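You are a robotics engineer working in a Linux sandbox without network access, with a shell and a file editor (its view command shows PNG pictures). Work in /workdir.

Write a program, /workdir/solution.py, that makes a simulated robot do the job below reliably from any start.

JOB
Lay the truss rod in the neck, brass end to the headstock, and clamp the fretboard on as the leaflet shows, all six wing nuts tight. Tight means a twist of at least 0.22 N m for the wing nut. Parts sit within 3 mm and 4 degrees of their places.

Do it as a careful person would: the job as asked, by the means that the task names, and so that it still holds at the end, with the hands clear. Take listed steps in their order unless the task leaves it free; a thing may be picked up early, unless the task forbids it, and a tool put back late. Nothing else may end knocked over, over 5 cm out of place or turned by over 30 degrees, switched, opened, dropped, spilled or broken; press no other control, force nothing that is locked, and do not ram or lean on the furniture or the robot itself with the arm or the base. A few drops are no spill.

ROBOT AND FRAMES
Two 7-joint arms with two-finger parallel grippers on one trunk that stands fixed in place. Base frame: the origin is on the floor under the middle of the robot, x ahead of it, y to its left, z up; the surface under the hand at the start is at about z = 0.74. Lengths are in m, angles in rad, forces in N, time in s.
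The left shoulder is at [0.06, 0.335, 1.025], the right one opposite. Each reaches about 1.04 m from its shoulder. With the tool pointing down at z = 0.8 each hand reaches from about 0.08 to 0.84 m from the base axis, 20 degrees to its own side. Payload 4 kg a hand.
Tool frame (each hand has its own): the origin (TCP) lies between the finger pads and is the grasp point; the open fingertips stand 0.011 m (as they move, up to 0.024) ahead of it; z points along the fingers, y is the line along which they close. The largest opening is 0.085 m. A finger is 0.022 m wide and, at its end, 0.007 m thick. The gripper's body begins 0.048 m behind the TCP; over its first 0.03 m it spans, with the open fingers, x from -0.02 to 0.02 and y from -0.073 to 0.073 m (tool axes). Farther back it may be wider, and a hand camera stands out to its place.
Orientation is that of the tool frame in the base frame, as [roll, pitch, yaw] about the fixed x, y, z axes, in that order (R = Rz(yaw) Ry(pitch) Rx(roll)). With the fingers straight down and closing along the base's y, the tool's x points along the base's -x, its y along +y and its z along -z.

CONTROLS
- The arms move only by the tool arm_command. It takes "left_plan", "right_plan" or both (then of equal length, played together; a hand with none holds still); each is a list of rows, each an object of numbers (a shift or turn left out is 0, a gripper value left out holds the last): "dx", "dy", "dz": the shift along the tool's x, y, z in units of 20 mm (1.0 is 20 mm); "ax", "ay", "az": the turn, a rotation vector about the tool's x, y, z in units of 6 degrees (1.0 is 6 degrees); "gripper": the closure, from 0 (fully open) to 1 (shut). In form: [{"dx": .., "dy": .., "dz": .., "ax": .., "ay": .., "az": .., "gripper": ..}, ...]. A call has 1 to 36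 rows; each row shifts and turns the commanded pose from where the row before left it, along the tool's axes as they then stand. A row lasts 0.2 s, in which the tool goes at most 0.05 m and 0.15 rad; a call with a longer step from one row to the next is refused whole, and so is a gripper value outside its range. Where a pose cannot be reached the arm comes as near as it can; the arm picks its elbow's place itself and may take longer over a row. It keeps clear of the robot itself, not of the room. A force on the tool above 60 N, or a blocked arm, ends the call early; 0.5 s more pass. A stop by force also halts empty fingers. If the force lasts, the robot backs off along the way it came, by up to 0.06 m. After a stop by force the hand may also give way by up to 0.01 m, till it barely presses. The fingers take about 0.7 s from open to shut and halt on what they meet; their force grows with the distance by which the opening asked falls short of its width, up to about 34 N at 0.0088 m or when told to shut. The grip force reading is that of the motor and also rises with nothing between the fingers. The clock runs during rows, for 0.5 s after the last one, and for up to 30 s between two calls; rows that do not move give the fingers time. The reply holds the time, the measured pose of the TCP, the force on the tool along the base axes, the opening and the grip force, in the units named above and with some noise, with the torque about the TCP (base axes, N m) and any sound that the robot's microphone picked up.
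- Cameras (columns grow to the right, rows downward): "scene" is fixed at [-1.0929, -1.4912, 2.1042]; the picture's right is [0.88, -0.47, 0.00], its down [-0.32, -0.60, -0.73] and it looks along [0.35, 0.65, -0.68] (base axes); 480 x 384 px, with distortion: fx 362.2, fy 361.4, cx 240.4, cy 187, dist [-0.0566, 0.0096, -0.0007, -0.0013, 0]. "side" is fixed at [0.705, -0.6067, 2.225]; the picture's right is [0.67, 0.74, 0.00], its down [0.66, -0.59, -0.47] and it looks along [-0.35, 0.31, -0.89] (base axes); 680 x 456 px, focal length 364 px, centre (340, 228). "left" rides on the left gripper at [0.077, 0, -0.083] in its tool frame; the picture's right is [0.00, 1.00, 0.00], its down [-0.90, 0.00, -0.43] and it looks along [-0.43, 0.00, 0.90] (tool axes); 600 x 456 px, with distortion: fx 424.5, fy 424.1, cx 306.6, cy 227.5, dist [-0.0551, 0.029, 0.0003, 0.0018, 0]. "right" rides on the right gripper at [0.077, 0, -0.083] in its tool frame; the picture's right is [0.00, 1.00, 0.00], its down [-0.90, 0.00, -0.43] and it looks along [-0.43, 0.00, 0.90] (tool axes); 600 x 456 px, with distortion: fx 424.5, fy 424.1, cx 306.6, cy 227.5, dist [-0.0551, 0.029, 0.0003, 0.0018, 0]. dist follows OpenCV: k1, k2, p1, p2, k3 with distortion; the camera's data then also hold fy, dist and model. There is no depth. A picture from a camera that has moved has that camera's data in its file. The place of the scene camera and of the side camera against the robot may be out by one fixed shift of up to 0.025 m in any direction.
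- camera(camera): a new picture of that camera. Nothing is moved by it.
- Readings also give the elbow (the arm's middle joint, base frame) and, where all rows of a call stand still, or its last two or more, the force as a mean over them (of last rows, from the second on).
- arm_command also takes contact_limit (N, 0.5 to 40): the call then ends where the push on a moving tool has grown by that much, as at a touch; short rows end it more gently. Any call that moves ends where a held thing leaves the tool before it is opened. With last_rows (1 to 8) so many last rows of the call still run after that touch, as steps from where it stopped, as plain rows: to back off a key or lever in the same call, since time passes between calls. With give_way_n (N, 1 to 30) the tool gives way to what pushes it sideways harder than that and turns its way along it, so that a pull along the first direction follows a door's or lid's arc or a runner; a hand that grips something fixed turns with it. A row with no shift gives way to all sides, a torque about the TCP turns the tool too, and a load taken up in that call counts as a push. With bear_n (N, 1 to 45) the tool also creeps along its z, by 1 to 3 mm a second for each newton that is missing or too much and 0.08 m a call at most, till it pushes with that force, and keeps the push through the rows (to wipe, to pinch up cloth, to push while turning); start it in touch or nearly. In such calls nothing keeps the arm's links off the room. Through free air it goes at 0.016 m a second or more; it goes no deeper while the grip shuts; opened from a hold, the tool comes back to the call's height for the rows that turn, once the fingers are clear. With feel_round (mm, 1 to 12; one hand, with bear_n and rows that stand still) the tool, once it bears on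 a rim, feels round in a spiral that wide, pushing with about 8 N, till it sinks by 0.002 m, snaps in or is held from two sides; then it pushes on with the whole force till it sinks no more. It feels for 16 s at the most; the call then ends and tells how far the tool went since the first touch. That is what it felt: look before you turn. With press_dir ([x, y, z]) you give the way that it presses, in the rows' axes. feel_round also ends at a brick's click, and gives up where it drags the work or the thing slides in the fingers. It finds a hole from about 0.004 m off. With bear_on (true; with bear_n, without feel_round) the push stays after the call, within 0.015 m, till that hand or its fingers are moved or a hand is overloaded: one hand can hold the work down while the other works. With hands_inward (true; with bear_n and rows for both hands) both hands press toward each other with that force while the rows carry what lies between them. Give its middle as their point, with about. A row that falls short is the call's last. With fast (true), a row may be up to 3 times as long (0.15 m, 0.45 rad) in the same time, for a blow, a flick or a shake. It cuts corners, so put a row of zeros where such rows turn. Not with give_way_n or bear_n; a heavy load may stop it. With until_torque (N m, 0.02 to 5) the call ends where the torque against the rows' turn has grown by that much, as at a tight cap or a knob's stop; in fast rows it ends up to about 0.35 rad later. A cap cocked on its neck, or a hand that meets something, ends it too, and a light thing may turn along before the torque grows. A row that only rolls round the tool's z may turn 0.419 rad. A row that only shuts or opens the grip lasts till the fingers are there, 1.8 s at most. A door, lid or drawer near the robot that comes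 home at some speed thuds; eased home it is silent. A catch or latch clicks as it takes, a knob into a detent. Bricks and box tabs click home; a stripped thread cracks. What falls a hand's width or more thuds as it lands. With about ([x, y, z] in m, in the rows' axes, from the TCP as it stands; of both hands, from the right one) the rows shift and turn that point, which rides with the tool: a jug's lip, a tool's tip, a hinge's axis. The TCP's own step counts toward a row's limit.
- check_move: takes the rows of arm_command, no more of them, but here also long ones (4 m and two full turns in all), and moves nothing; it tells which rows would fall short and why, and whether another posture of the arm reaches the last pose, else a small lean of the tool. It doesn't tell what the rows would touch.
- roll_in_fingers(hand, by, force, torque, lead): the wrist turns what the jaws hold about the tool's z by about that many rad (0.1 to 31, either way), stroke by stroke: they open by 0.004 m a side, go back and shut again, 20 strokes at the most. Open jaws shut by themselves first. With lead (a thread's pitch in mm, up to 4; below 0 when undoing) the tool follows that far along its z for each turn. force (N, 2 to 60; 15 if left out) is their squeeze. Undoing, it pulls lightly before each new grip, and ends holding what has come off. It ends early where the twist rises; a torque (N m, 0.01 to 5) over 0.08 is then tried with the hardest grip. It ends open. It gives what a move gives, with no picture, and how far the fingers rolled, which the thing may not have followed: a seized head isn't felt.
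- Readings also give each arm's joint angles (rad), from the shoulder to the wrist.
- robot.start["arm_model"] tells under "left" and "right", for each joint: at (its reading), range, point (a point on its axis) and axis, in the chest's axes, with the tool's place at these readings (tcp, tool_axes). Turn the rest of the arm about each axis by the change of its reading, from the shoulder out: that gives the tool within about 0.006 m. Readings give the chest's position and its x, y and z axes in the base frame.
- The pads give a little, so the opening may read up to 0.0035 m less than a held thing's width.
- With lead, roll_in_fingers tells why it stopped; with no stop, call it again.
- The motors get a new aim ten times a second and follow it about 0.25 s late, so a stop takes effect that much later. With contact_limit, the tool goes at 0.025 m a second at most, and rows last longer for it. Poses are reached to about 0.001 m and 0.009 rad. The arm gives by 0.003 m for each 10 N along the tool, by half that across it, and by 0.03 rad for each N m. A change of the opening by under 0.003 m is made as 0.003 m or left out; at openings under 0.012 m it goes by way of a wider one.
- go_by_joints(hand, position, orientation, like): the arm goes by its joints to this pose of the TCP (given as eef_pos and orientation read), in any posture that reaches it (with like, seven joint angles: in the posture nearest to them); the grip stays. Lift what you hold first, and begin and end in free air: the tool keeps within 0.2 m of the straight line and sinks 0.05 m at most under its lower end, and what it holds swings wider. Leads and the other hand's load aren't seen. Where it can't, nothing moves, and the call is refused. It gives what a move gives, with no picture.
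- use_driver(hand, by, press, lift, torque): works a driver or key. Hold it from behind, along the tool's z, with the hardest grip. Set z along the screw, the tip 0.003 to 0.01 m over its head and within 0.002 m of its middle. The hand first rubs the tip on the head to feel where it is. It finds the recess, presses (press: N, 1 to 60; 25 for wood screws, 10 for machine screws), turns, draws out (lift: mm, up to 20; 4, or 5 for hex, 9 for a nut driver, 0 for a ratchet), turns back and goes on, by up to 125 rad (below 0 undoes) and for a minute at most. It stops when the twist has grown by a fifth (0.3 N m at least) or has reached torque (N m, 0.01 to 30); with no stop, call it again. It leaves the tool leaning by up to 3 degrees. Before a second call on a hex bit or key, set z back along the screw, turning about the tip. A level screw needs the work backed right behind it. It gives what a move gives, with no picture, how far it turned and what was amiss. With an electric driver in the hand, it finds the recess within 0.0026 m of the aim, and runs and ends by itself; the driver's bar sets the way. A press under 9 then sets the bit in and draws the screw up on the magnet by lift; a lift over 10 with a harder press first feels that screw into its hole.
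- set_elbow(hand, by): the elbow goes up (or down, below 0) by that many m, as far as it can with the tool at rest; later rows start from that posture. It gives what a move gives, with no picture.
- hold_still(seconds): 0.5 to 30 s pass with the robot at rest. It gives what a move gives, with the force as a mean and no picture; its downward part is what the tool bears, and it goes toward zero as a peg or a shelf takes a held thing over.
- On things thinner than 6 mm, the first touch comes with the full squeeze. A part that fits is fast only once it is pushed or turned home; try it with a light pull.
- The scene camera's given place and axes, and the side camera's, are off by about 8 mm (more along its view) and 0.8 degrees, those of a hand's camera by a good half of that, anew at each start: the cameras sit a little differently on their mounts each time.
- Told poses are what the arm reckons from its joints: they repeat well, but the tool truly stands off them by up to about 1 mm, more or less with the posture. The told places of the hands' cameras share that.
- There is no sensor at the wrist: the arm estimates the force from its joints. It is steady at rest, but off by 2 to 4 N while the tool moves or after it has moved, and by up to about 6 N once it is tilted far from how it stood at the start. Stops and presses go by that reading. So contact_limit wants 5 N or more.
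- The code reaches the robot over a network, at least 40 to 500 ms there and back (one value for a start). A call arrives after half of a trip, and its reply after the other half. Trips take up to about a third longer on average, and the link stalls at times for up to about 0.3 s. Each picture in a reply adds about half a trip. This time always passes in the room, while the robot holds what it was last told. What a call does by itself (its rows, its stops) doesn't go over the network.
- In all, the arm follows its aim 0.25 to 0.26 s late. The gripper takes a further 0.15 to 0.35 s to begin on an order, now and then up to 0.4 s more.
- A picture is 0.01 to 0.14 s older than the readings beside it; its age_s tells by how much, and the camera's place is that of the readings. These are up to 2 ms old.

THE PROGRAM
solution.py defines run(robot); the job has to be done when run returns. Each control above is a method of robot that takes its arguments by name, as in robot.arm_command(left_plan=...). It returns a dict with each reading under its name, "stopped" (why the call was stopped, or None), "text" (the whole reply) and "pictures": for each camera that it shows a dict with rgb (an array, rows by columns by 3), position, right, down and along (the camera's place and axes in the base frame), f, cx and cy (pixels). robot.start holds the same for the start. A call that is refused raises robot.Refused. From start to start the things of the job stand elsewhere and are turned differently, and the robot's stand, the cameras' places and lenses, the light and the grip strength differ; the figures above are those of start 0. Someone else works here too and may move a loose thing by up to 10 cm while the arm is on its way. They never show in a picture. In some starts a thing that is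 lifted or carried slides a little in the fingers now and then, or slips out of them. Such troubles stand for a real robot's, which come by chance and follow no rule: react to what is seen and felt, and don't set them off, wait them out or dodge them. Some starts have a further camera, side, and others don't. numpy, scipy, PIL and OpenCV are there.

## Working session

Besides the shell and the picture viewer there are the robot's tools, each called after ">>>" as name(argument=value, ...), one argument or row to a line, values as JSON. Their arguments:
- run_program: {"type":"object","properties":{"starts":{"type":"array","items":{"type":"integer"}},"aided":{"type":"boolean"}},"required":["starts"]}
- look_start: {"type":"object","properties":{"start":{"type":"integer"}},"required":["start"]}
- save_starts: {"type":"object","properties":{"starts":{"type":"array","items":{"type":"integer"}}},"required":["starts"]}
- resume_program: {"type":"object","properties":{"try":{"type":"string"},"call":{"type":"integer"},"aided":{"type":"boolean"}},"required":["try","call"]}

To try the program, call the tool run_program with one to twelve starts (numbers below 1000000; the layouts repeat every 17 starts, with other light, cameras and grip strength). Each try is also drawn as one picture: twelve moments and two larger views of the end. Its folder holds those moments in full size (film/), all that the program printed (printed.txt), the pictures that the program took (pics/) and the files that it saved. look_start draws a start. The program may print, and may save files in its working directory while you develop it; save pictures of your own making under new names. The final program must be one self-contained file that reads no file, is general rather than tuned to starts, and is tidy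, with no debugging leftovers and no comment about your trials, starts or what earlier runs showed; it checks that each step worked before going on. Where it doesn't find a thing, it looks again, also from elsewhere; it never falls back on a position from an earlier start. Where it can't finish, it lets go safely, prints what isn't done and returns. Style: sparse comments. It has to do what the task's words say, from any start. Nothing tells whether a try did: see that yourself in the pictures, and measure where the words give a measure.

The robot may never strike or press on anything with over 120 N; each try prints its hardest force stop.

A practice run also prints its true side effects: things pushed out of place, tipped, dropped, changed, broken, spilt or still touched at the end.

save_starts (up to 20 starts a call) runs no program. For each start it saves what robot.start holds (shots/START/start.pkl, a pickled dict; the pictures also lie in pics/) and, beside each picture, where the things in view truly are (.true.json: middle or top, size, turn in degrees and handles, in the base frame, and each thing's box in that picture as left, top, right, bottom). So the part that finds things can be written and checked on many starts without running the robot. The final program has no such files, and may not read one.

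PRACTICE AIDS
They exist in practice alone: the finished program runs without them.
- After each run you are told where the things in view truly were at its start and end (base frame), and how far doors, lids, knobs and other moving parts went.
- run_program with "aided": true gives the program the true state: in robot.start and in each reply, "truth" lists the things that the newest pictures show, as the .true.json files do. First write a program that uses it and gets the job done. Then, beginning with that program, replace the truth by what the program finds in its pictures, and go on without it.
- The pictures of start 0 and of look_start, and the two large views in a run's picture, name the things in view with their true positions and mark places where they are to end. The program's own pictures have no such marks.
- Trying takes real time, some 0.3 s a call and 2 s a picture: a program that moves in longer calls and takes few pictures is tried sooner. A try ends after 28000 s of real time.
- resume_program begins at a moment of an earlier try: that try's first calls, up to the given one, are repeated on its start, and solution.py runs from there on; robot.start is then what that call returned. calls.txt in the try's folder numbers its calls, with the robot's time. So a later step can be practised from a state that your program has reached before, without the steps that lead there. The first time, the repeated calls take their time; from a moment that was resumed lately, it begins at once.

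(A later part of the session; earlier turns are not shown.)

>>> run_program(
  starts=[17,18,19,20,21,22,23,24,25,26,27,28],
)

```text
start 17: the program crashed; ended at 136 s after 49 calls; force stops 0; side effects: fb rod is still touched; picture: runs/032_start17/film.png
truly, at the start (base frame, m): blue truss rod middle [0.773, 0.376, 0.745], turned -89.0 degrees; slotted rosewood fretboard middle [0.697, 0.354, 0.76], turned -86.0 degrees; long maple caul middle [0.689, -0.137, 0.752], turned -92.0 degrees; brass locating pin middle [0.604, -0.231, 0.766], turned -88.0 degrees; brass locating pin middle [0.606, -0.287, 0.766], turned -88.0 degrees; red clamp bar middle [0.758, 0.031, 0.746], turned -8.0 degrees; red clamp bar middle [0.759, -0.156, 0.746], turned 0.0 degrees; red clamp bar middle [0.879, -0.212, 0.746], turned 5.0 degrees; wing nut middle [0.433, -0.005, 0.748], turned -54.0 degrees; wing nut middle [0.694, -0.403, 0.748], turned 45.0 degrees; wing nut middle [0.761, -0.27, 0.748], turned 4.0 degrees; wing nut middle [0.545, -0.194, 0.757], turned -39.0 degrees; wing nut middle [0.774, -0.331, 0.748], turned 120.0 degrees; neck clamping jig middle [0.557, 0.19, 0.79], turned -90.0 degrees; wing nut board middle [0.557, -0.261, 0.75], turned -88.0 degrees
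truly, at the end (base frame, m): blue truss rod middle [0.557, 0.113, 0.808], turned -90.0 degrees; slotted rosewood fretboard middle [0.697, 0.354, 0.76], turned -86.0 degrees; long maple caul middle [0.689, -0.137, 0.752], turned -92.0 degrees; brass locating pin middle [0.604, -0.231, 0.766], turned -88.0 degrees; red clamp bar middle [0.758, 0.031, 0.746], turned -8.0 degrees; red clamp bar middle [0.759, -0.156, 0.746], turned 0.0 degrees; red clamp bar middle [0.879, -0.212, 0.746], turned 5.0 degrees; wing nut middle [0.694, -0.403, 0.748], turned 45.0 degrees; wing nut middle [0.761, -0.27, 0.748], turned 4.0 degrees; wing nut middle [0.545, -0.194, 0.757], turned -39.0 degrees; wing nut middle [0.774, -0.331, 0.748], turned 120.0 degrees; neck clamping jig middle [0.557, 0.19, 0.79], turned -90.0 degrees; wing nut board middle [0.557, -0.261, 0.75], turned -88.0 degrees; fretboard rest middle [0.697, 0.354, 0.748], turned -86.0 degrees; leaflet middle [0.897, 0.105, 0.873], turned -91.0 degrees
Traceback (most recent call last):
  File "solution.py", line 1717, in run
    job.attempt(steps[0][1]); steps.pop(0)
    ~~~~~~~~~~~^^^^^^^^^^^^^
  File "solution.py", line 1703, in _attempt2
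    r=_attempt(self,step,*a,**k); self.step_no+=1; return r
  File "solution.py", line 1607, in attempt
    return step()
  File "solution.py", line 1472, in lay_rod
    self.measure(arm)
    ~~~~~~~~~~~~^^^^^
  File "solution.py", line 1428, in measure
    pose, share = fits[fits[1][1] > fits[0][1] + 0.05]
                  ~~~~^^^^^^^^^^^^^^^^^^^^^^^^^^^^^^^^
TypeError: list indices must be integers or slices, not numpy.bool

start 18: the program crashed; ended at 127 s after 49 calls; force stops 0; side effects: fb rod is still touched; picture: runs/032_start18/film.png
truly, at the start (base frame, m): blue truss rod middle [0.75, 0.329, 0.745], turned -89.0 degrees; slotted rosewood fretboard middle [0.679, 0.37, 0.76], turned -89.0 degrees; long maple caul middle [0.682, -0.139, 0.752], turned -91.0 degrees; brass locating pin middle [0.58, -0.224, 0.766], turned -86.0 degrees; brass locating pin middle [0.584, -0.28, 0.766], turned -86.0 degrees; red clamp bar middle [0.757, 0.01, 0.746], turned 0.0 degrees; red clamp bar middle [0.773, -0.173, 0.746], turned 179.0 degrees; red clamp bar middle [0.781, -0.378, 0.746], turned 164.0 degrees; wing nut middle [0.587, -0.412, 0.748], turned -131.0 degrees; wing nut middle [0.387, -0.269, 0.748], turned 166.0 degrees; wing nut middle [0.38, -0.386, 0.748], turned -76.0 degrees; wing nut middle [0.516, -0.24, 0.757], turned 133.0 degrees; wing nut middle [0.747, -0.063, 0.75], turned 80.0 degrees; wing nut middle [0.919, -0.142, 0.748], turned -78.0 degrees; wing nut board middle [0.534, -0.256, 0.75], turned -86.0 degrees; neck clamping jig middle [0.557, 0.19, 0.79], turned -90.0 degrees
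truly, at the end (base frame, m): blue truss rod middle [0.556, 0.114, 0.808], turned -90.0 degrees; slotted rosewood fretboard middle [0.679, 0.37, 0.76], turned -89.0 degrees; long maple caul middle [0.682, -0.139, 0.752], turned -91.0 degrees; brass locating pin middle [0.58, -0.224, 0.766], turned -86.0 degrees; red clamp bar middle [0.757, 0.01, 0.746], turned 0.0 degrees; red clamp bar middle [0.773, -0.173, 0.746], turned 179.0 degrees; red clamp bar middle [0.781, -0.378, 0.746], turned 164.0 degrees; wing nut middle [0.747, -0.063, 0.75], turned 80.0 degrees; neck clamping jig middle [0.557, 0.19, 0.79], turned -90.0 degrees; wing nut board middle [0.534, -0.256, 0.75], turned -86.0 degrees; fretboard rest middle [0.679, 0.37, 0.748], turned -89.0 degrees; leaflet middle [0.895, 0.12, 0.873], turned -92.0 degrees
Traceback (most recent call last):
  File "solution.py", line 1717, in run
    job.attempt(steps[0][1]); steps.pop(0)
    ~~~~~~~~~~~^^^^^^^^^^^^^
  File "solution.py", line 1703, in _attempt2
    r=_attempt(self,step,*a,**k); self.step_no+=1; return r
  File "solution.py", line 1607, in attempt
    return step()
  File "solution.py", line 1472, in lay_rod
    self.measure(arm)
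    ~~~~~~~~~~~~^^^^^
  File "solution.py", line 1428, in measure
    pose, share = fits[fits[1][1] > fits[0][1] + 0.05]
                  ~~~~^^^^^^^^^^^^^^^^^^^^^^^^^^^^^^^^
TypeError: list indices must be integers or slices, not numpy.bool

start 19: the program crashed; ended at 112 s after 49 calls; force stops 0; side effects: fb rod is still touched; picture: runs/032_start19/film.png
truly, at the start (base frame, m): blue truss rod middle [0.767, 0.288, 0.745], turned -88.0 degrees; slotted rosewood fretboard middle [0.69, 0.287, 0.76], turned -95.0 degrees; long maple caul middle [0.674, -0.21, 0.752], turned -92.0 degrees; brass locating pin middle [0.6, -0.292, 0.766], turned -90.0 degrees; brass locating pin middle [0.6, -0.348, 0.766], turned -90.0 degrees; red clamp bar middle [0.748, -0.031, 0.746], turned 7.0 degrees; red clamp bar middle [0.9, -0.296, 0.746], turned -169.0 degrees; red clamp bar middle [0.817, -0.347, 0.746], turned -26.0 degrees; wing nut middle [0.502, -0.462, 0.748], turned 50.0 degrees; wing nut middle [0.416, -0.381, 0.748], turned 71.0 degrees; wing nut middle [0.753, -0.461, 0.748], turned 152.0 degrees; wing nut middle [0.743, -0.194, 0.748], turned 116.0 degrees; wing nut middle [0.666, -0.502, 0.748], turned -155.0 degrees; neck clamping jig middle [0.557, 0.14, 0.79], turned -90.0 degrees; wing nut board middle [0.552, -0.32, 0.75], turned -90.0 degrees; short brace middle [0.567, -0.614, 0.745], turned 0.0 degrees
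truly, at the end (base frame, m): blue truss rod middle [0.556, 0.065, 0.807], turned -90.0 degrees; slotted rosewood fretboard middle [0.69, 0.287, 0.76], turned -95.0 degrees; long maple caul middle [0.674, -0.21, 0.752], turned -92.0 degrees; red clamp bar middle [0.748, -0.031, 0.746], turned 7.0 degrees; red clamp bar middle [0.9, -0.296, 0.746], turned -169.0 degrees; red clamp bar middle [0.817, -0.347, 0.746], turned -26.0 degrees; wing nut middle [0.502, -0.462, 0.748], turned 50.0 degrees; wing nut middle [0.416, -0.381, 0.748], turned 71.0 degrees; wing nut middle [0.753, -0.461, 0.748], turned 152.0 degrees; wing nut middle [0.743, -0.194, 0.748], turned 116.0 degrees; wing nut middle [0.666, -0.502, 0.748], turned -155.0 degrees; neck clamping jig middle [0.557, 0.14, 0.79], turned -90.0 degrees; wing nut board middle [0.552, -0.32, 0.75], turned -90.0 degrees; fretboard rest middle [0.69, 0.287, 0.748], turned -95.0 degrees; leaflet middle [0.891, 0.055, 0.873], turned -90.0 degrees
Traceback (most recent call last):
  File "solution.py", line 1717, in run
    job.attempt(steps[0][1]); steps.pop(0)
    ~~~~~~~~~~~^^^^^^^^^^^^^
  File "solution.py", line 1703, in _attempt2
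    r=_attempt(self,step,*a,**k); self.step_no+=1; return r
  File "solution.py", line 1607, in attempt
    return step()
  File "solution.py", line 1472, in lay_rod
    self.measure(arm)
    ~~~~~~~~~~~~^^^^^
  File "solution.py", line 1428, in measure
    pose, share = fits[fits[1][1] > fits[0][1] + 0.05]
                  ~~~~^^^^^^^^^^^^^^^^^^^^^^^^^^^^^^^^
TypeError: list indices must be integers or slices, not numpy.bool

start 20: the program crashed; ended at 144 s after 61 calls; force stops 0; side effects: fb rod is still touched; picture: runs/032_start20/film.png
truly, at the start (base frame, m): blue truss rod middle [0.753, 0.327, 0.745], turned -90.0 degrees; slotted rosewood fretboard middle [0.679, 0.334, 0.76], turned -88.0 degrees; long maple caul middle [0.667, -0.153, 0.752], turned -91.0 degrees; brass locating pin middle [0.563, -0.274, 0.766], turned -82.0 degrees; brass locating pin middle [0.571, -0.329, 0.766], turned -82.0 degrees; red clamp bar middle [0.756, 0.029, 0.746], turned 0.0 degrees; red clamp bar middle [0.727, -0.183, 0.746], turned -4.0 degrees; red clamp bar middle [0.818, -0.298, 0.746], turned 138.0 degrees; wing nut middle [0.389, -0.119, 0.748], turned -82.0 degrees; wing nut middle [0.501, -0.237, 0.757], turned -87.0 degrees; wing nut middle [0.38, -0.385, 0.748], turned 40.0 degrees; wing nut middle [0.837, -0.185, 0.748], turned -112.0 degrees; wing nut middle [0.514, -0.364, 0.757], turned 114.0 degrees; wing nut middle [0.787, -0.19, 0.748], turned 105.0 degrees; wing nut board middle [0.52, -0.308, 0.75], turned -82.0 degrees; short brace middle [0.567, -0.564, 0.745], turned 0.0 degrees
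truly, at the end (base frame, m): blue truss rod middle [0.557, 0.114, 0.808], turned -90.0 degrees; slotted rosewood fretboard middle [0.679, 0.334, 0.76], turned -88.0 degrees; long maple caul middle [0.667, -0.153, 0.752], turned -91.0 degrees; red clamp bar middle [0.756, 0.029, 0.746], turned 0.0 degrees; red clamp bar middle [0.727, -0.183, 0.746], turned -4.0 degrees; red clamp bar middle [0.818, -0.298, 0.746], turned 138.0 degrees; wing nut middle [0.389, -0.119, 0.748], turned -82.0 degrees; wing nut middle [0.38, -0.385, 0.748], turned 40.0 degrees; wing nut middle [0.837, -0.185, 0.748], turned -112.0 degrees; wing nut middle [0.514, -0.364, 0.757], turned 114.0 degrees; wing nut middle [0.787, -0.19, 0.748], turned 105.0 degrees; neck clamping jig middle [0.557, 0.19, 0.79], turned -90.0 degrees; wing nut board middle [0.52, -0.308, 0.75], turned -82.0 degrees; fretboard rest middle [0.679, 0.334, 0.748], turned -88.0 degrees; leaflet middle [0.889, 0.08, 0.873], turned -92.0 degrees
Trying again: the truss rod can't be taken where it lies. [38]
Traceback (most recent call last):
  File "solution.py", line 1717, in run
    job.attempt(steps[0][1]); steps.pop(0)
    ~~~~~~~~~~~^^^^^^^^^^^^^
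  File "solution.py", line 1703, in _attempt2
    r=_attempt(self,step,*a,**k); self.step_no+=1; return r
  File "solution.py", line 1607, in attempt
    return step()
  File "solution.py", line 1472, in lay_rod
    self.measure(arm)
    ~~~~~~~~~~~~^^^^^
  File "solution.py", line 1428, in measure
    pose, share = fits[fits[1][1] > fits[0][1] + 0.05]
                  ~~~~^^^^^^^^^^^^^^^^^^^^^^^^^^^^^^^^
TypeError: list indices must be integers or slices, not numpy.bool

start 21: the program crashed; ended at 111 s after 49 calls; force stops 0; side effects: fb rod is still touched; picture: runs/032_start21/film.png
truly, at the start (base frame, m): blue truss rod middle [0.746, 0.335, 0.745], turned -92.0 degrees; slotted rosewood fretboard middle [0.679, 0.375, 0.76], turned -91.0 degrees; long maple caul middle [0.674, -0.137, 0.752], turned -89.0 degrees; brass locating pin middle [0.6, -0.242, 0.766], turned -90.0 degrees; brass locating pin middle [0.6, -0.298, 0.766], turned -90.0 degrees; red clamp bar middle [0.757, 0.033, 0.746], turned -178.0 degrees; red clamp bar middle [0.892, -0.2, 0.746], turned -130.0 degrees; red clamp bar middle [0.889, -0.343, 0.746], turned -117.0 degrees; wing nut middle [0.598, -0.445, 0.748], turned -92.0 degrees; wing nut middle [0.532, -0.235, 0.757], turned 3.0 degrees; wing nut middle [0.398, -0.244, 0.748], turned -75.0 degrees; wing nut middle [0.464, -0.416, 0.748], turned 0.0 degrees; wing nut middle [0.738, -0.12, 0.748], turned 106.0 degrees; wing nut middle [0.759, -0.193, 0.748], turned 56.0 degrees; neck clamping jig middle [0.557, 0.19, 0.79], turned -90.0 degrees; wing nut board middle [0.552, -0.27, 0.75], turned -90.0 degrees
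truly, at the end (base frame, m): blue truss rod middle [0.557, 0.114, 0.808], turned -90.0 degrees; slotted rosewood fretboard middle [0.679, 0.375, 0.76], turned -91.0 degrees; long maple caul middle [0.674, -0.137, 0.752], turned -89.0 degrees; brass locating pin middle [0.6, -0.242, 0.766], turned -90.0 degrees; red clamp bar middle [0.757, 0.033, 0.746], turned -178.0 degrees; red clamp bar middle [0.892, -0.2, 0.746], turned -130.0 degrees; red clamp bar middle [0.889, -0.343, 0.746], turned -117.0 degrees; wing nut middle [0.738, -0.12, 0.748], turned 106.0 degrees; neck clamping jig middle [0.557, 0.19, 0.79], turned -90.0 degrees; wing nut board middle [0.552, -0.27, 0.75], turned -90.0 degrees; fretboard rest middle [0.679, 0.375, 0.748], turned -91.0 degrees; leaflet middle [0.891, 0.105, 0.873], turned -90.0 degrees
Traceback (most recent call last):
  File "solution.py", line 1717, in run
    job.attempt(steps[0][1]); steps.pop(0)
    ~~~~~~~~~~~^^^^^^^^^^^^^
  File "solution.py", line 1703, in _attempt2
    r=_attempt(self,step,*a,**k); self.step_no+=1; return r
  File "solution.py", line 1607, in attempt
    return step()
  File "solution.py", line 1472, in lay_rod
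    self.measure(arm)
    ~~~~~~~~~~~~^^^^^
  File "solution.py", line 1428, in measure
    pose, share = fits[fits[1][1] > fits[0][1] + 0.05]
                  ~~~~^^^^^^^^^^^^^^^^^^^^^^^^^^^^^^^^
TypeError: list indices must be integers or slices, not numpy.bool

start 22: the program crashed; ended at 127 s after 49 calls; force stops 0; side effects: fb rod is still touched; picture: runs/032_start22/film.png
truly, at the start (base frame, m): blue truss rod middle [0.772, 0.327, 0.745], turned -90.0 degrees; slotted rosewood fretboard middle [0.685, 0.388, 0.76], turned -90.0 degrees; long maple caul middle [0.684, -0.15, 0.752], turned -90.0 degrees; brass locating pin middle [0.591, -0.225, 0.766], turned -89.0 degrees; brass locating pin middle [0.592, -0.281, 0.766], turned -89.0 degrees; red clamp bar middle [0.741, 0.006, 0.746], turned -3.0 degrees; red clamp bar middle [0.813, -0.14, 0.746], turned 91.0 degrees; red clamp bar middle [0.888, -0.305, 0.746], turned 143.0 degrees; wing nut middle [0.396, -0.246, 0.748], turned -1.0 degrees; wing nut middle [0.387, -0.072, 0.748], turned 78.0 degrees; wing nut middle [0.764, -0.22, 0.748], turned -138.0 degrees; wing nut middle [0.569, -0.417, 0.748], turned -123.0 degrees; wing nut middle [0.75, -0.298, 0.748], turned -122.0 degrees; neck clamping jig middle [0.557, 0.19, 0.79], turned -90.0 degrees; wing nut board middle [0.544, -0.254, 0.75], turned -89.0 degrees; fretboard rest middle [0.685, 0.388, 0.748], turned -90.0 degrees
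truly, at the end (base frame, m): blue truss rod middle [0.557, 0.114, 0.807], turned -90.0 degrees; slotted rosewood fretboard middle [0.685, 0.388, 0.76], turned -90.0 degrees; long maple caul middle [0.684, -0.15, 0.752], turned -90.0 degrees; red clamp bar middle [0.741, 0.006, 0.746], turned -3.0 degrees; red clamp bar middle [0.813, -0.14, 0.746], turned 91.0 degrees; red clamp bar middle [0.888, -0.305, 0.746], turned 143.0 degrees; wing nut middle [0.387, -0.072, 0.748], turned 78.0 degrees; neck clamping jig middle [0.557, 0.19, 0.79], turned -90.0 degrees; wing nut board middle [0.544, -0.254, 0.75], turned -89.0 degrees; fretboard rest middle [0.685, 0.388, 0.748], turned -90.0 degrees; leaflet middle [0.891, 0.105, 0.873], turned -90.0 degrees
Traceback (most recent call last):
  File "solution.py", line 1717, in run
    job.attempt(steps[0][1]); steps.pop(0)
    ~~~~~~~~~~~^^^^^^^^^^^^^
  File "solution.py", line 1703, in _attempt2
    r=_attempt(self,step,*a,**k); self.step_no+=1; return r
  File "solution.py", line 1607, in attempt
    return step()
  File "solution.py", line 1472, in lay_rod
    self.measure(arm)
    ~~~~~~~~~~~~^^^^^
  File "solution.py", line 1428, in measure
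    pose, share = fits[fits[1][1] > fits[0][1] + 0.05]
                  ~~~~^^^^^^^^^^^^^^^^^^^^^^^^^^^^^^^^
TypeError: list indices must be integers or slices, not numpy.bool

start 23: the program crashed; ended at 111 s after 49 calls; force stops 0; side effects: fb rod is still touched; picture: runs/032_start23/film.png
truly, at the start (base frame, m): blue truss rod middle [0.76, 0.308, 0.745], turned -93.0 degrees; slotted rosewood fretboard middle [0.683, 0.377, 0.76], turned -87.0 degrees; long maple caul middle [0.67, -0.136, 0.752], turned -90.0 degrees; brass locating pin middle [0.596, -0.236, 0.766], turned -88.0 degrees; brass locating pin middle [0.599, -0.292, 0.766], turned -88.0 degrees; red clamp bar middle [0.754, 0.013, 0.746], turned 8.0 degrees; red clamp bar middle [0.738, -0.172, 0.746], turned -6.0 degrees; red clamp bar middle [0.839, -0.245, 0.746], turned -168.0 degrees; wing nut middle [0.388, -0.08, 0.748], turned -91.0 degrees; wing nut middle [0.776, -0.285, 0.748], turned 43.0 degrees; wing nut middle [0.568, -0.398, 0.748], turned 3.0 degrees; wing nut middle [0.498, -0.395, 0.748], turned 9.0 degrees; wing nut middle [0.355, -0.154, 0.748], turned 99.0 degrees; wing nut middle [0.345, -0.22, 0.748], turned 32.0 degrees; neck clamping jig middle [0.557, 0.19, 0.79], turned -90.0 degrees; wing nut board middle [0.549, -0.266, 0.75], turned -88.0 degrees
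truly, at the end (base frame, m): blue truss rod middle [0.556, 0.114, 0.808], turned -90.0 degrees; slotted rosewood fretboard middle [0.683, 0.377, 0.76], turned -87.0 degrees; long maple caul middle [0.67, -0.136, 0.752], turned -90.0 degrees; red clamp bar middle [0.754, 0.013, 0.746], turned 8.0 degrees; red clamp bar middle [0.738, -0.172, 0.746], turned -6.0 degrees; red clamp bar middle [0.839, -0.245, 0.746], turned -168.0 degrees; wing nut middle [0.388, -0.08, 0.748], turned -91.0 degrees; neck clamping jig middle [0.557, 0.19, 0.79], turned -90.0 degrees; wing nut board middle [0.549, -0.266, 0.75], turned -88.0 degrees; fretboard rest middle [0.683, 0.377, 0.748], turned -87.0 degrees; leaflet middle [0.89, 0.134, 0.873], turned -91.0 degrees
Traceback (most recent call last):
  File "solution.py", line 1717, in run
    job.attempt(steps[0][1]); steps.pop(0)
    ~~~~~~~~~~~^^^^^^^^^^^^^
  File "solution.py", line 1703, in _attempt2
    r=_attempt(self,step,*a,**k); self.step_no+=1; return r
  File "solution.py", line 1607, in attempt
    return step()
  File "solution.py", line 1472, in lay_rod
    self.measure(arm)
    ~~~~~~~~~~~~^^^^^
  File "solution.py", line 1428, in measure
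    pose, share = fits[fits[1][1] > fits[0][1] + 0.05]
                  ~~~~^^^^^^^^^^^^^^^^^^^^^^^^^^^^^^^^
TypeError: list indices must be integers or slices, not numpy.bool

start 24: the program crashed; ended at 128 s after 49 calls; force stops 0; side effects: fb rod is still touched; picture: runs/032_start24/film.png
truly, at the start (base frame, m): blue truss rod middle [0.74, 0.205, 0.745], turned -91.0 degrees; slotted rosewood fretboard middle [0.681, 0.29, 0.76], turned -90.0 degrees; long maple caul middle [0.686, -0.235, 0.752], turned -88.0 degrees; brass locating pin middle [0.6, -0.342, 0.766], turned -90.0 degrees; brass locating pin middle [0.6, -0.398, 0.766], turned -90.0 degrees; red clamp bar middle [0.754, -0.118, 0.746], turned -3.0 degrees; red clamp bar middle [0.839, -0.243, 0.746], turned -89.0 degrees; red clamp bar middle [0.503, -0.522, 0.746], turned -88.0 degrees; wing nut middle [0.309, -0.333, 0.748], turned 27.0 degrees; wing nut middle [0.399, -0.083, 0.748], turned 151.0 degrees; wing nut middle [0.674, -0.524, 0.748], turned -59.0 degrees; wing nut middle [0.783, -0.369, 0.748], turned 70.0 degrees; wing nut middle [0.791, -0.303, 0.748], turned 160.0 degrees; wing nut middle [0.91, -0.29, 0.748], turned -156.0 degrees; wing nut board middle [0.552, -0.37, 0.75], turned -90.0 degrees; neck clamping jig middle [0.557, 0.09, 0.79], turned -90.0 degrees
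truly, at the end (base frame, m): blue truss rod middle [0.557, 0.015, 0.807], turned -90.0 degrees; slotted rosewood fretboard middle [0.681, 0.29, 0.76], turned -90.0 degrees; long maple caul middle [0.686, -0.235, 0.752], turned -88.0 degrees; red clamp bar middle [0.754, -0.118, 0.746], turned -3.0 degrees; red clamp bar middle [0.839, -0.243, 0.746], turned -89.0 degrees; red clamp bar middle [0.503, -0.522, 0.746], turned -88.0 degrees; wing nut middle [0.309, -0.333, 0.748], turned 27.0 degrees; wing nut middle [0.399, -0.083, 0.748], turned 151.0 degrees; wing nut middle [0.674, -0.524, 0.748], turned -59.0 degrees; wing nut middle [0.783, -0.369, 0.748], turned 70.0 degrees; wing nut middle [0.791, -0.303, 0.748], turned 160.0 degrees; wing nut middle [0.91, -0.29, 0.748], turned -156.0 degrees; neck clamping jig middle [0.557, 0.09, 0.79], turned -90.0 degrees; wing nut board middle [0.552, -0.37, 0.75], turned -90.0 degrees; fretboard rest middle [0.681, 0.29, 0.748], turned -90.0 degrees; leaflet middle [0.888, 0.008, 0.873], turned -89.0 degrees
Traceback (most recent call last):
  File "solution.py", line 1717, in run
    job.attempt(steps[0][1]); steps.pop(0)
    ~~~~~~~~~~~^^^^^^^^^^^^^
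  File "solution.py", line 1703, in _attempt2
    r=_attempt(self,step,*a,**k); self.step_no+=1; return r
  File "solution.py", line 1607, in attempt
    return step()
  File "solution.py", line 1472, in lay_rod
    self.measure(arm)
    ~~~~~~~~~~~~^^^^^
  File "solution.py", line 1428, in measure
    pose, share = fits[fits[1][1] > fits[0][1] + 0.05]
                  ~~~~^^^^^^^^^^^^^^^^^^^^^^^^^^^^^^^^
TypeError: list indices must be integers or slices, not numpy.bool

start 25: the program crashed; ended at 127 s after 49 calls; force stops 0; side effects: fb rod is still touched; picture: runs/032_start25/film.png
truly, at the start (base frame, m): blue truss rod middle [0.749, 0.447, 0.745], turned -92.0 degrees; slotted rosewood fretboard middle [0.678, 0.454, 0.76], turned -89.0 degrees; long maple caul middle [0.676, -0.084, 0.752], turned -87.0 degrees; brass locating pin middle [0.591, -0.127, 0.766], turned -88.0 degrees; brass locating pin middle [0.594, -0.183, 0.766], turned -88.0 degrees; red clamp bar middle [0.752, 0.148, 0.746], turned 8.0 degrees; red clamp bar middle [0.878, -0.162, 0.746], turned 103.0 degrees; red clamp bar middle [0.9, -0.239, 0.746], turned 103.0 degrees; wing nut middle [0.809, -0.071, 0.748], turned 148.0 degrees; wing nut middle [0.47, -0.25, 0.748], turned 13.0 degrees; wing nut middle [0.6, -0.3, 0.748], turned -133.0 degrees; wing nut middle [0.75, -0.222, 0.748], turned 65.0 degrees; wing nut board middle [0.545, -0.157, 0.75], turned -88.0 degrees; neck clamping jig middle [0.557, 0.29, 0.79], turned -90.0 degrees; fretboard rest middle [0.678, 0.454, 0.748], turned -89.0 degrees
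truly, at the end (base frame, m): blue truss rod middle [0.557, 0.214, 0.807], turned -90.0 degrees; slotted rosewood fretboard middle [0.678, 0.454, 0.76], turned -89.0 degrees; long maple caul middle [0.676, -0.084, 0.752], turned -87.0 degrees; brass locating pin middle [0.591, -0.127, 0.766], turned -88.0 degrees; red clamp bar middle [0.752, 0.148, 0.746], turned 8.0 degrees; red clamp bar middle [0.878, -0.162, 0.746], turned 103.0 degrees; red clamp bar middle [0.9, -0.239, 0.746], turned 103.0 degrees; neck clamping jig middle [0.557, 0.29, 0.79], turned -90.0 degrees; wing nut board middle [0.545, -0.157, 0.75], turned -88.0 degrees; fretboard rest middle [0.678, 0.454, 0.748], turned -89.0 degrees; leaflet middle [0.889, 0.203, 0.873], turned -91.0 degrees
Traceback (most recent call last):
  File "solution.py", line 1717, in run
    job.attempt(steps[0][1]); steps.pop(0)
    ~~~~~~~~~~~^^^^^^^^^^^^^
  File "solution.py", line 1703, in _attempt2
    r=_attempt(self,step,*a,**k); self.step_no+=1; return r
  File "solution.py", line 1607, in attempt
    return step()
  File "solution.py", line 1472, in lay_rod
    self.measure(arm)
    ~~~~~~~~~~~~^^^^^
  File "solution.py", line 1428, in measure
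    pose, share = fits[fits[1][1] > fits[0][1] + 0.05]
                  ~~~~^^^^^^^^^^^^^^^^^^^^^^^^^^^^^^^^
TypeError: list indices must be integers or slices, not numpy.bool

start 26: the program crashed; ended at 109 s after 49 calls; force stops 0; side effects: fb rod is still touched; picture: runs/032_start26/film.png
truly, at the start (base frame, m): blue truss rod middle [0.752, 0.134, 0.745], turned -88.0 degrees; slotted rosewood fretboard middle [0.683, 0.141, 0.76], turned -92.0 degrees; long maple caul middle [0.685, -0.334, 0.752], turned -90.0 degrees; brass locating pin middle [0.6, -0.442, 0.766], turned -90.0 degrees; brass locating pin middle [0.6, -0.498, 0.766], turned -90.0 degrees; red clamp bar middle [0.751, -0.197, 0.746], turned 1.0 degrees; red clamp bar middle [0.769, -0.392, 0.746], turned 9.0 degrees; red clamp bar middle [0.918, -0.472, 0.746], turned 164.0 degrees; wing nut middle [0.722, -0.615, 0.748], turned 27.0 degrees; wing nut middle [0.487, -0.375, 0.75], turned -177.0 degrees; wing nut middle [0.571, -0.481, 0.757], turned -62.0 degrees; wing nut middle [0.557, -0.596, 0.748], turned 17.0 degrees; wing nut middle [0.851, -0.572, 0.748], turned 87.0 degrees; wing nut middle [0.445, -0.602, 0.748], turned 69.0 degrees; wing nut board middle [0.552, -0.47, 0.75], turned -90.0 degrees; neck clamping jig middle [0.557, -0.01, 0.79], turned -90.0 degrees
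truly, at the end (base frame, m): blue truss rod middle [0.557, -0.085, 0.806], turned -90.0 degrees; slotted rosewood fretboard middle [0.683, 0.141, 0.76], turned -92.0 degrees; long maple caul middle [0.685, -0.334, 0.752], turned -90.0 degrees; brass locating pin middle [0.6, -0.442, 0.766], turned -90.0 degrees; red clamp bar middle [0.751, -0.197, 0.746], turned 1.0 degrees; red clamp bar middle [0.769, -0.392, 0.746], turned 9.0 degrees; red clamp bar middle [0.918, -0.472, 0.746], turned 164.0 degrees; wing nut middle [0.722, -0.615, 0.748], turned 27.0 degrees; wing nut middle [0.487, -0.375, 0.75], turned -177.0 degrees; wing nut middle [0.557, -0.596, 0.748], turned 17.0 degrees; wing nut middle [0.851, -0.572, 0.748], turned 87.0 degrees; neck clamping jig middle [0.557, -0.01, 0.79], turned -90.0 degrees; wing nut board middle [0.552, -0.47, 0.75], turned -90.0 degrees; fretboard rest middle [0.683, 0.141, 0.748], turned -92.0 degrees; leaflet middle [0.883, -0.104, 0.873], turned -90.0 degrees
Traceback (most recent call last):
  File "solution.py", line 1717, in run
    job.attempt(steps[0][1]); steps.pop(0)
    ~~~~~~~~~~~^^^^^^^^^^^^^
  File "solution.py", line 1703, in _attempt2
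    r=_attempt(self,step,*a,**k); self.step_no+=1; return r
  File "solution.py", line 1607, in attempt
    return step()
  File "solution.py", line 1472, in lay_rod
    self.measure(arm)
    ~~~~~~~~~~~~^^^^^
  File "solution.py", line 1428, in measure
    pose, share = fits[fits[1][1] > fits[0][1] + 0.05]
                  ~~~~^^^^^^^^^^^^^^^^^^^^^^^^^^^^^^^^
TypeError: list indices must be integers or slices, not numpy.bool

start 27: the program crashed; ended at 108 s after 49 calls; force stops 0; side effects: fb rod is still touched; picture: runs/032_start27/film.png
truly, at the start (base frame, m): blue truss rod middle [0.761, 0.236, 0.745], turned -89.0 degrees; slotted rosewood fretboard middle [0.69, 0.275, 0.76], turned -86.0 degrees; long maple caul middle [0.668, -0.257, 0.752], turned -91.0 degrees; brass locating pin middle [0.582, -0.336, 0.766], turned -87.0 degrees; brass locating pin middle [0.584, -0.392, 0.766], turned -87.0 degrees; red clamp bar middle [0.754, -0.082, 0.746], turned -3.0 degrees; red clamp bar middle [0.919, -0.335, 0.746], turned -35.0 degrees; red clamp bar middle [0.548, -0.504, 0.746], turned 78.0 degrees; wing nut middle [0.409, -0.048, 0.748], turned -178.0 degrees; wing nut middle [0.797, -0.289, 0.748], turned -64.0 degrees; wing nut middle [0.738, -0.237, 0.748], turned 134.0 degrees; wing nut middle [0.734, -0.329, 0.748], turned -72.0 degrees; neck clamping jig middle [0.557, 0.09, 0.79], turned -90.0 degrees; wing nut board middle [0.535, -0.367, 0.75], turned -87.0 degrees; fretboard rest middle [0.69, 0.275, 0.748], turned -86.0 degrees
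truly, at the end (base frame, m): blue truss rod middle [0.557, 0.014, 0.807], turned -90.0 degrees; slotted rosewood fretboard middle [0.69, 0.275, 0.76], turned -86.0 degrees; long maple caul middle [0.668, -0.257, 0.752], turned -91.0 degrees; red clamp bar middle [0.754, -0.082, 0.746], turned -3.0 degrees; red clamp bar middle [0.919, -0.335, 0.746], turned -35.0 degrees; red clamp bar middle [0.548, -0.504, 0.746], turned 78.0 degrees; wing nut middle [0.409, -0.048, 0.748], turned -178.0 degrees; wing nut middle [0.738, -0.237, 0.748], turned 134.0 degrees; neck clamping jig middle [0.557, 0.09, 0.79], turned -90.0 degrees; wing nut board middle [0.535, -0.367, 0.75], turned -87.0 degrees; fretboard rest middle [0.69, 0.275, 0.748], turned -86.0 degrees; leaflet middle [0.894, -0.012, 0.873], turned -89.0 degrees
Traceback (most recent call last):
  File "solution.py", line 1717, in run
    job.attempt(steps[0][1]); steps.pop(0)
    ~~~~~~~~~~~^^^^^^^^^^^^^
  File "solution.py", line 1703, in _attempt2
    r=_attempt(self,step,*a,**k); self.step_no+=1; return r
  File "solution.py", line 1607, in attempt
    return step()
  File "solution.py", line 1472, in lay_rod
    self.measure(arm)
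    ~~~~~~~~~~~~^^^^^
  File "solution.py", line 1428, in measure
    pose, share = fits[fits[1][1] > fits[0][1] + 0.05]
                  ~~~~^^^^^^^^^^^^^^^^^^^^^^^^^^^^^^^^
TypeError: list indices must be integers or slices, not numpy.bool

start 28: the program crashed; ended at 119 s after 49 calls; force stops 0; side effects: fb rod is still touched; picture: runs/032_start28/film.png
truly, at the start (base frame, m): blue truss rod middle [0.758, 0.321, 0.745], turned -92.0 degrees; slotted rosewood fretboard middle [0.691, 0.347, 0.76], turned -87.0 degrees; long maple caul middle [0.68, -0.139, 0.752], turned -90.0 degrees; brass locating pin middle [0.579, -0.247, 0.766], turned -85.0 degrees; brass locating pin middle [0.584, -0.303, 0.766], turned -85.0 degrees; red clamp bar middle [0.751, 0.024, 0.746], turned -8.0 degrees; red clamp bar middle [0.747, -0.162, 0.746], turned -9.0 degrees; red clamp bar middle [0.745, -0.344, 0.746], turned -1.0 degrees; wing nut middle [0.906, -0.16, 0.748], turned -153.0 degrees; wing nut middle [0.486, -0.253, 0.757], turned -19.0 degrees; wing nut middle [0.377, -0.428, 0.748], turned 42.0 degrees; wing nut middle [0.656, -0.434, 0.748], turned 124.0 degrees; wing nut middle [0.908, -0.348, 0.748], turned -79.0 degrees; wing nut middle [0.592, -0.202, 0.757], turned 160.0 degrees; wing nut board middle [0.534, -0.28, 0.75], turned -85.0 degrees; neck clamping jig middle [0.557, 0.19, 0.79], turned -90.0 degrees
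truly, at the end (base frame, m): blue truss rod middle [0.556, 0.115, 0.807], turned -90.0 degrees; slotted rosewood fretboard middle [0.691, 0.347, 0.76], turned -87.0 degrees; long maple caul middle [0.68, -0.139, 0.752], turned -90.0 degrees; red clamp bar middle [0.751, 0.024, 0.746], turned -8.0 degrees; red clamp bar middle [0.747, -0.162, 0.746], turned -9.0 degrees; red clamp bar middle [0.745, -0.344, 0.746], turned -1.0 degrees; wing nut middle [0.906, -0.16, 0.748], turned -153.0 degrees; wing nut middle [0.486, -0.253, 0.757], turned -19.0 degrees; wing nut middle [0.377, -0.428, 0.748], turned 42.0 degrees; wing nut middle [0.656, -0.434, 0.748], turned 124.0 degrees; wing nut middle [0.908, -0.348, 0.748], turned -79.0 degrees; wing nut middle [0.592, -0.202, 0.757], turned 160.0 degrees; neck clamping jig middle [0.557, 0.19, 0.79], turned -90.0 degrees; wing nut board middle [0.534, -0.28, 0.75], turned -85.0 degrees; fretboard rest middle [0.691, 0.347, 0.748], turned -87.0 degrees; leaflet middle [0.89, 0.089, 0.873], turned -90.0 degrees
Traceback (most recent call last):
  File "solution.py", line 1717, in run
    job.attempt(steps[0][1]); steps.pop(0)
    ~~~~~~~~~~~^^^^^^^^^^^^^
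  File "solution.py", line 1703, in _attempt2
    r=_attempt(self,step,*a,**k); self.step_no+=1; return r
  File "solution.py", line 1607, in attempt
    return step()
  File "solution.py", line 1472, in lay_rod
    self.measure(arm)
    ~~~~~~~~~~~~^^^^^
  File "solution.py", line 1428, in measure
    pose, share = fits[fits[1][1] > fits[0][1] + 0.05]
                  ~~~~^^^^^^^^^^^^^^^^^^^^^^^^^^^^^^^^
TypeError: list indices must be integers or slices, not numpy.bool
```

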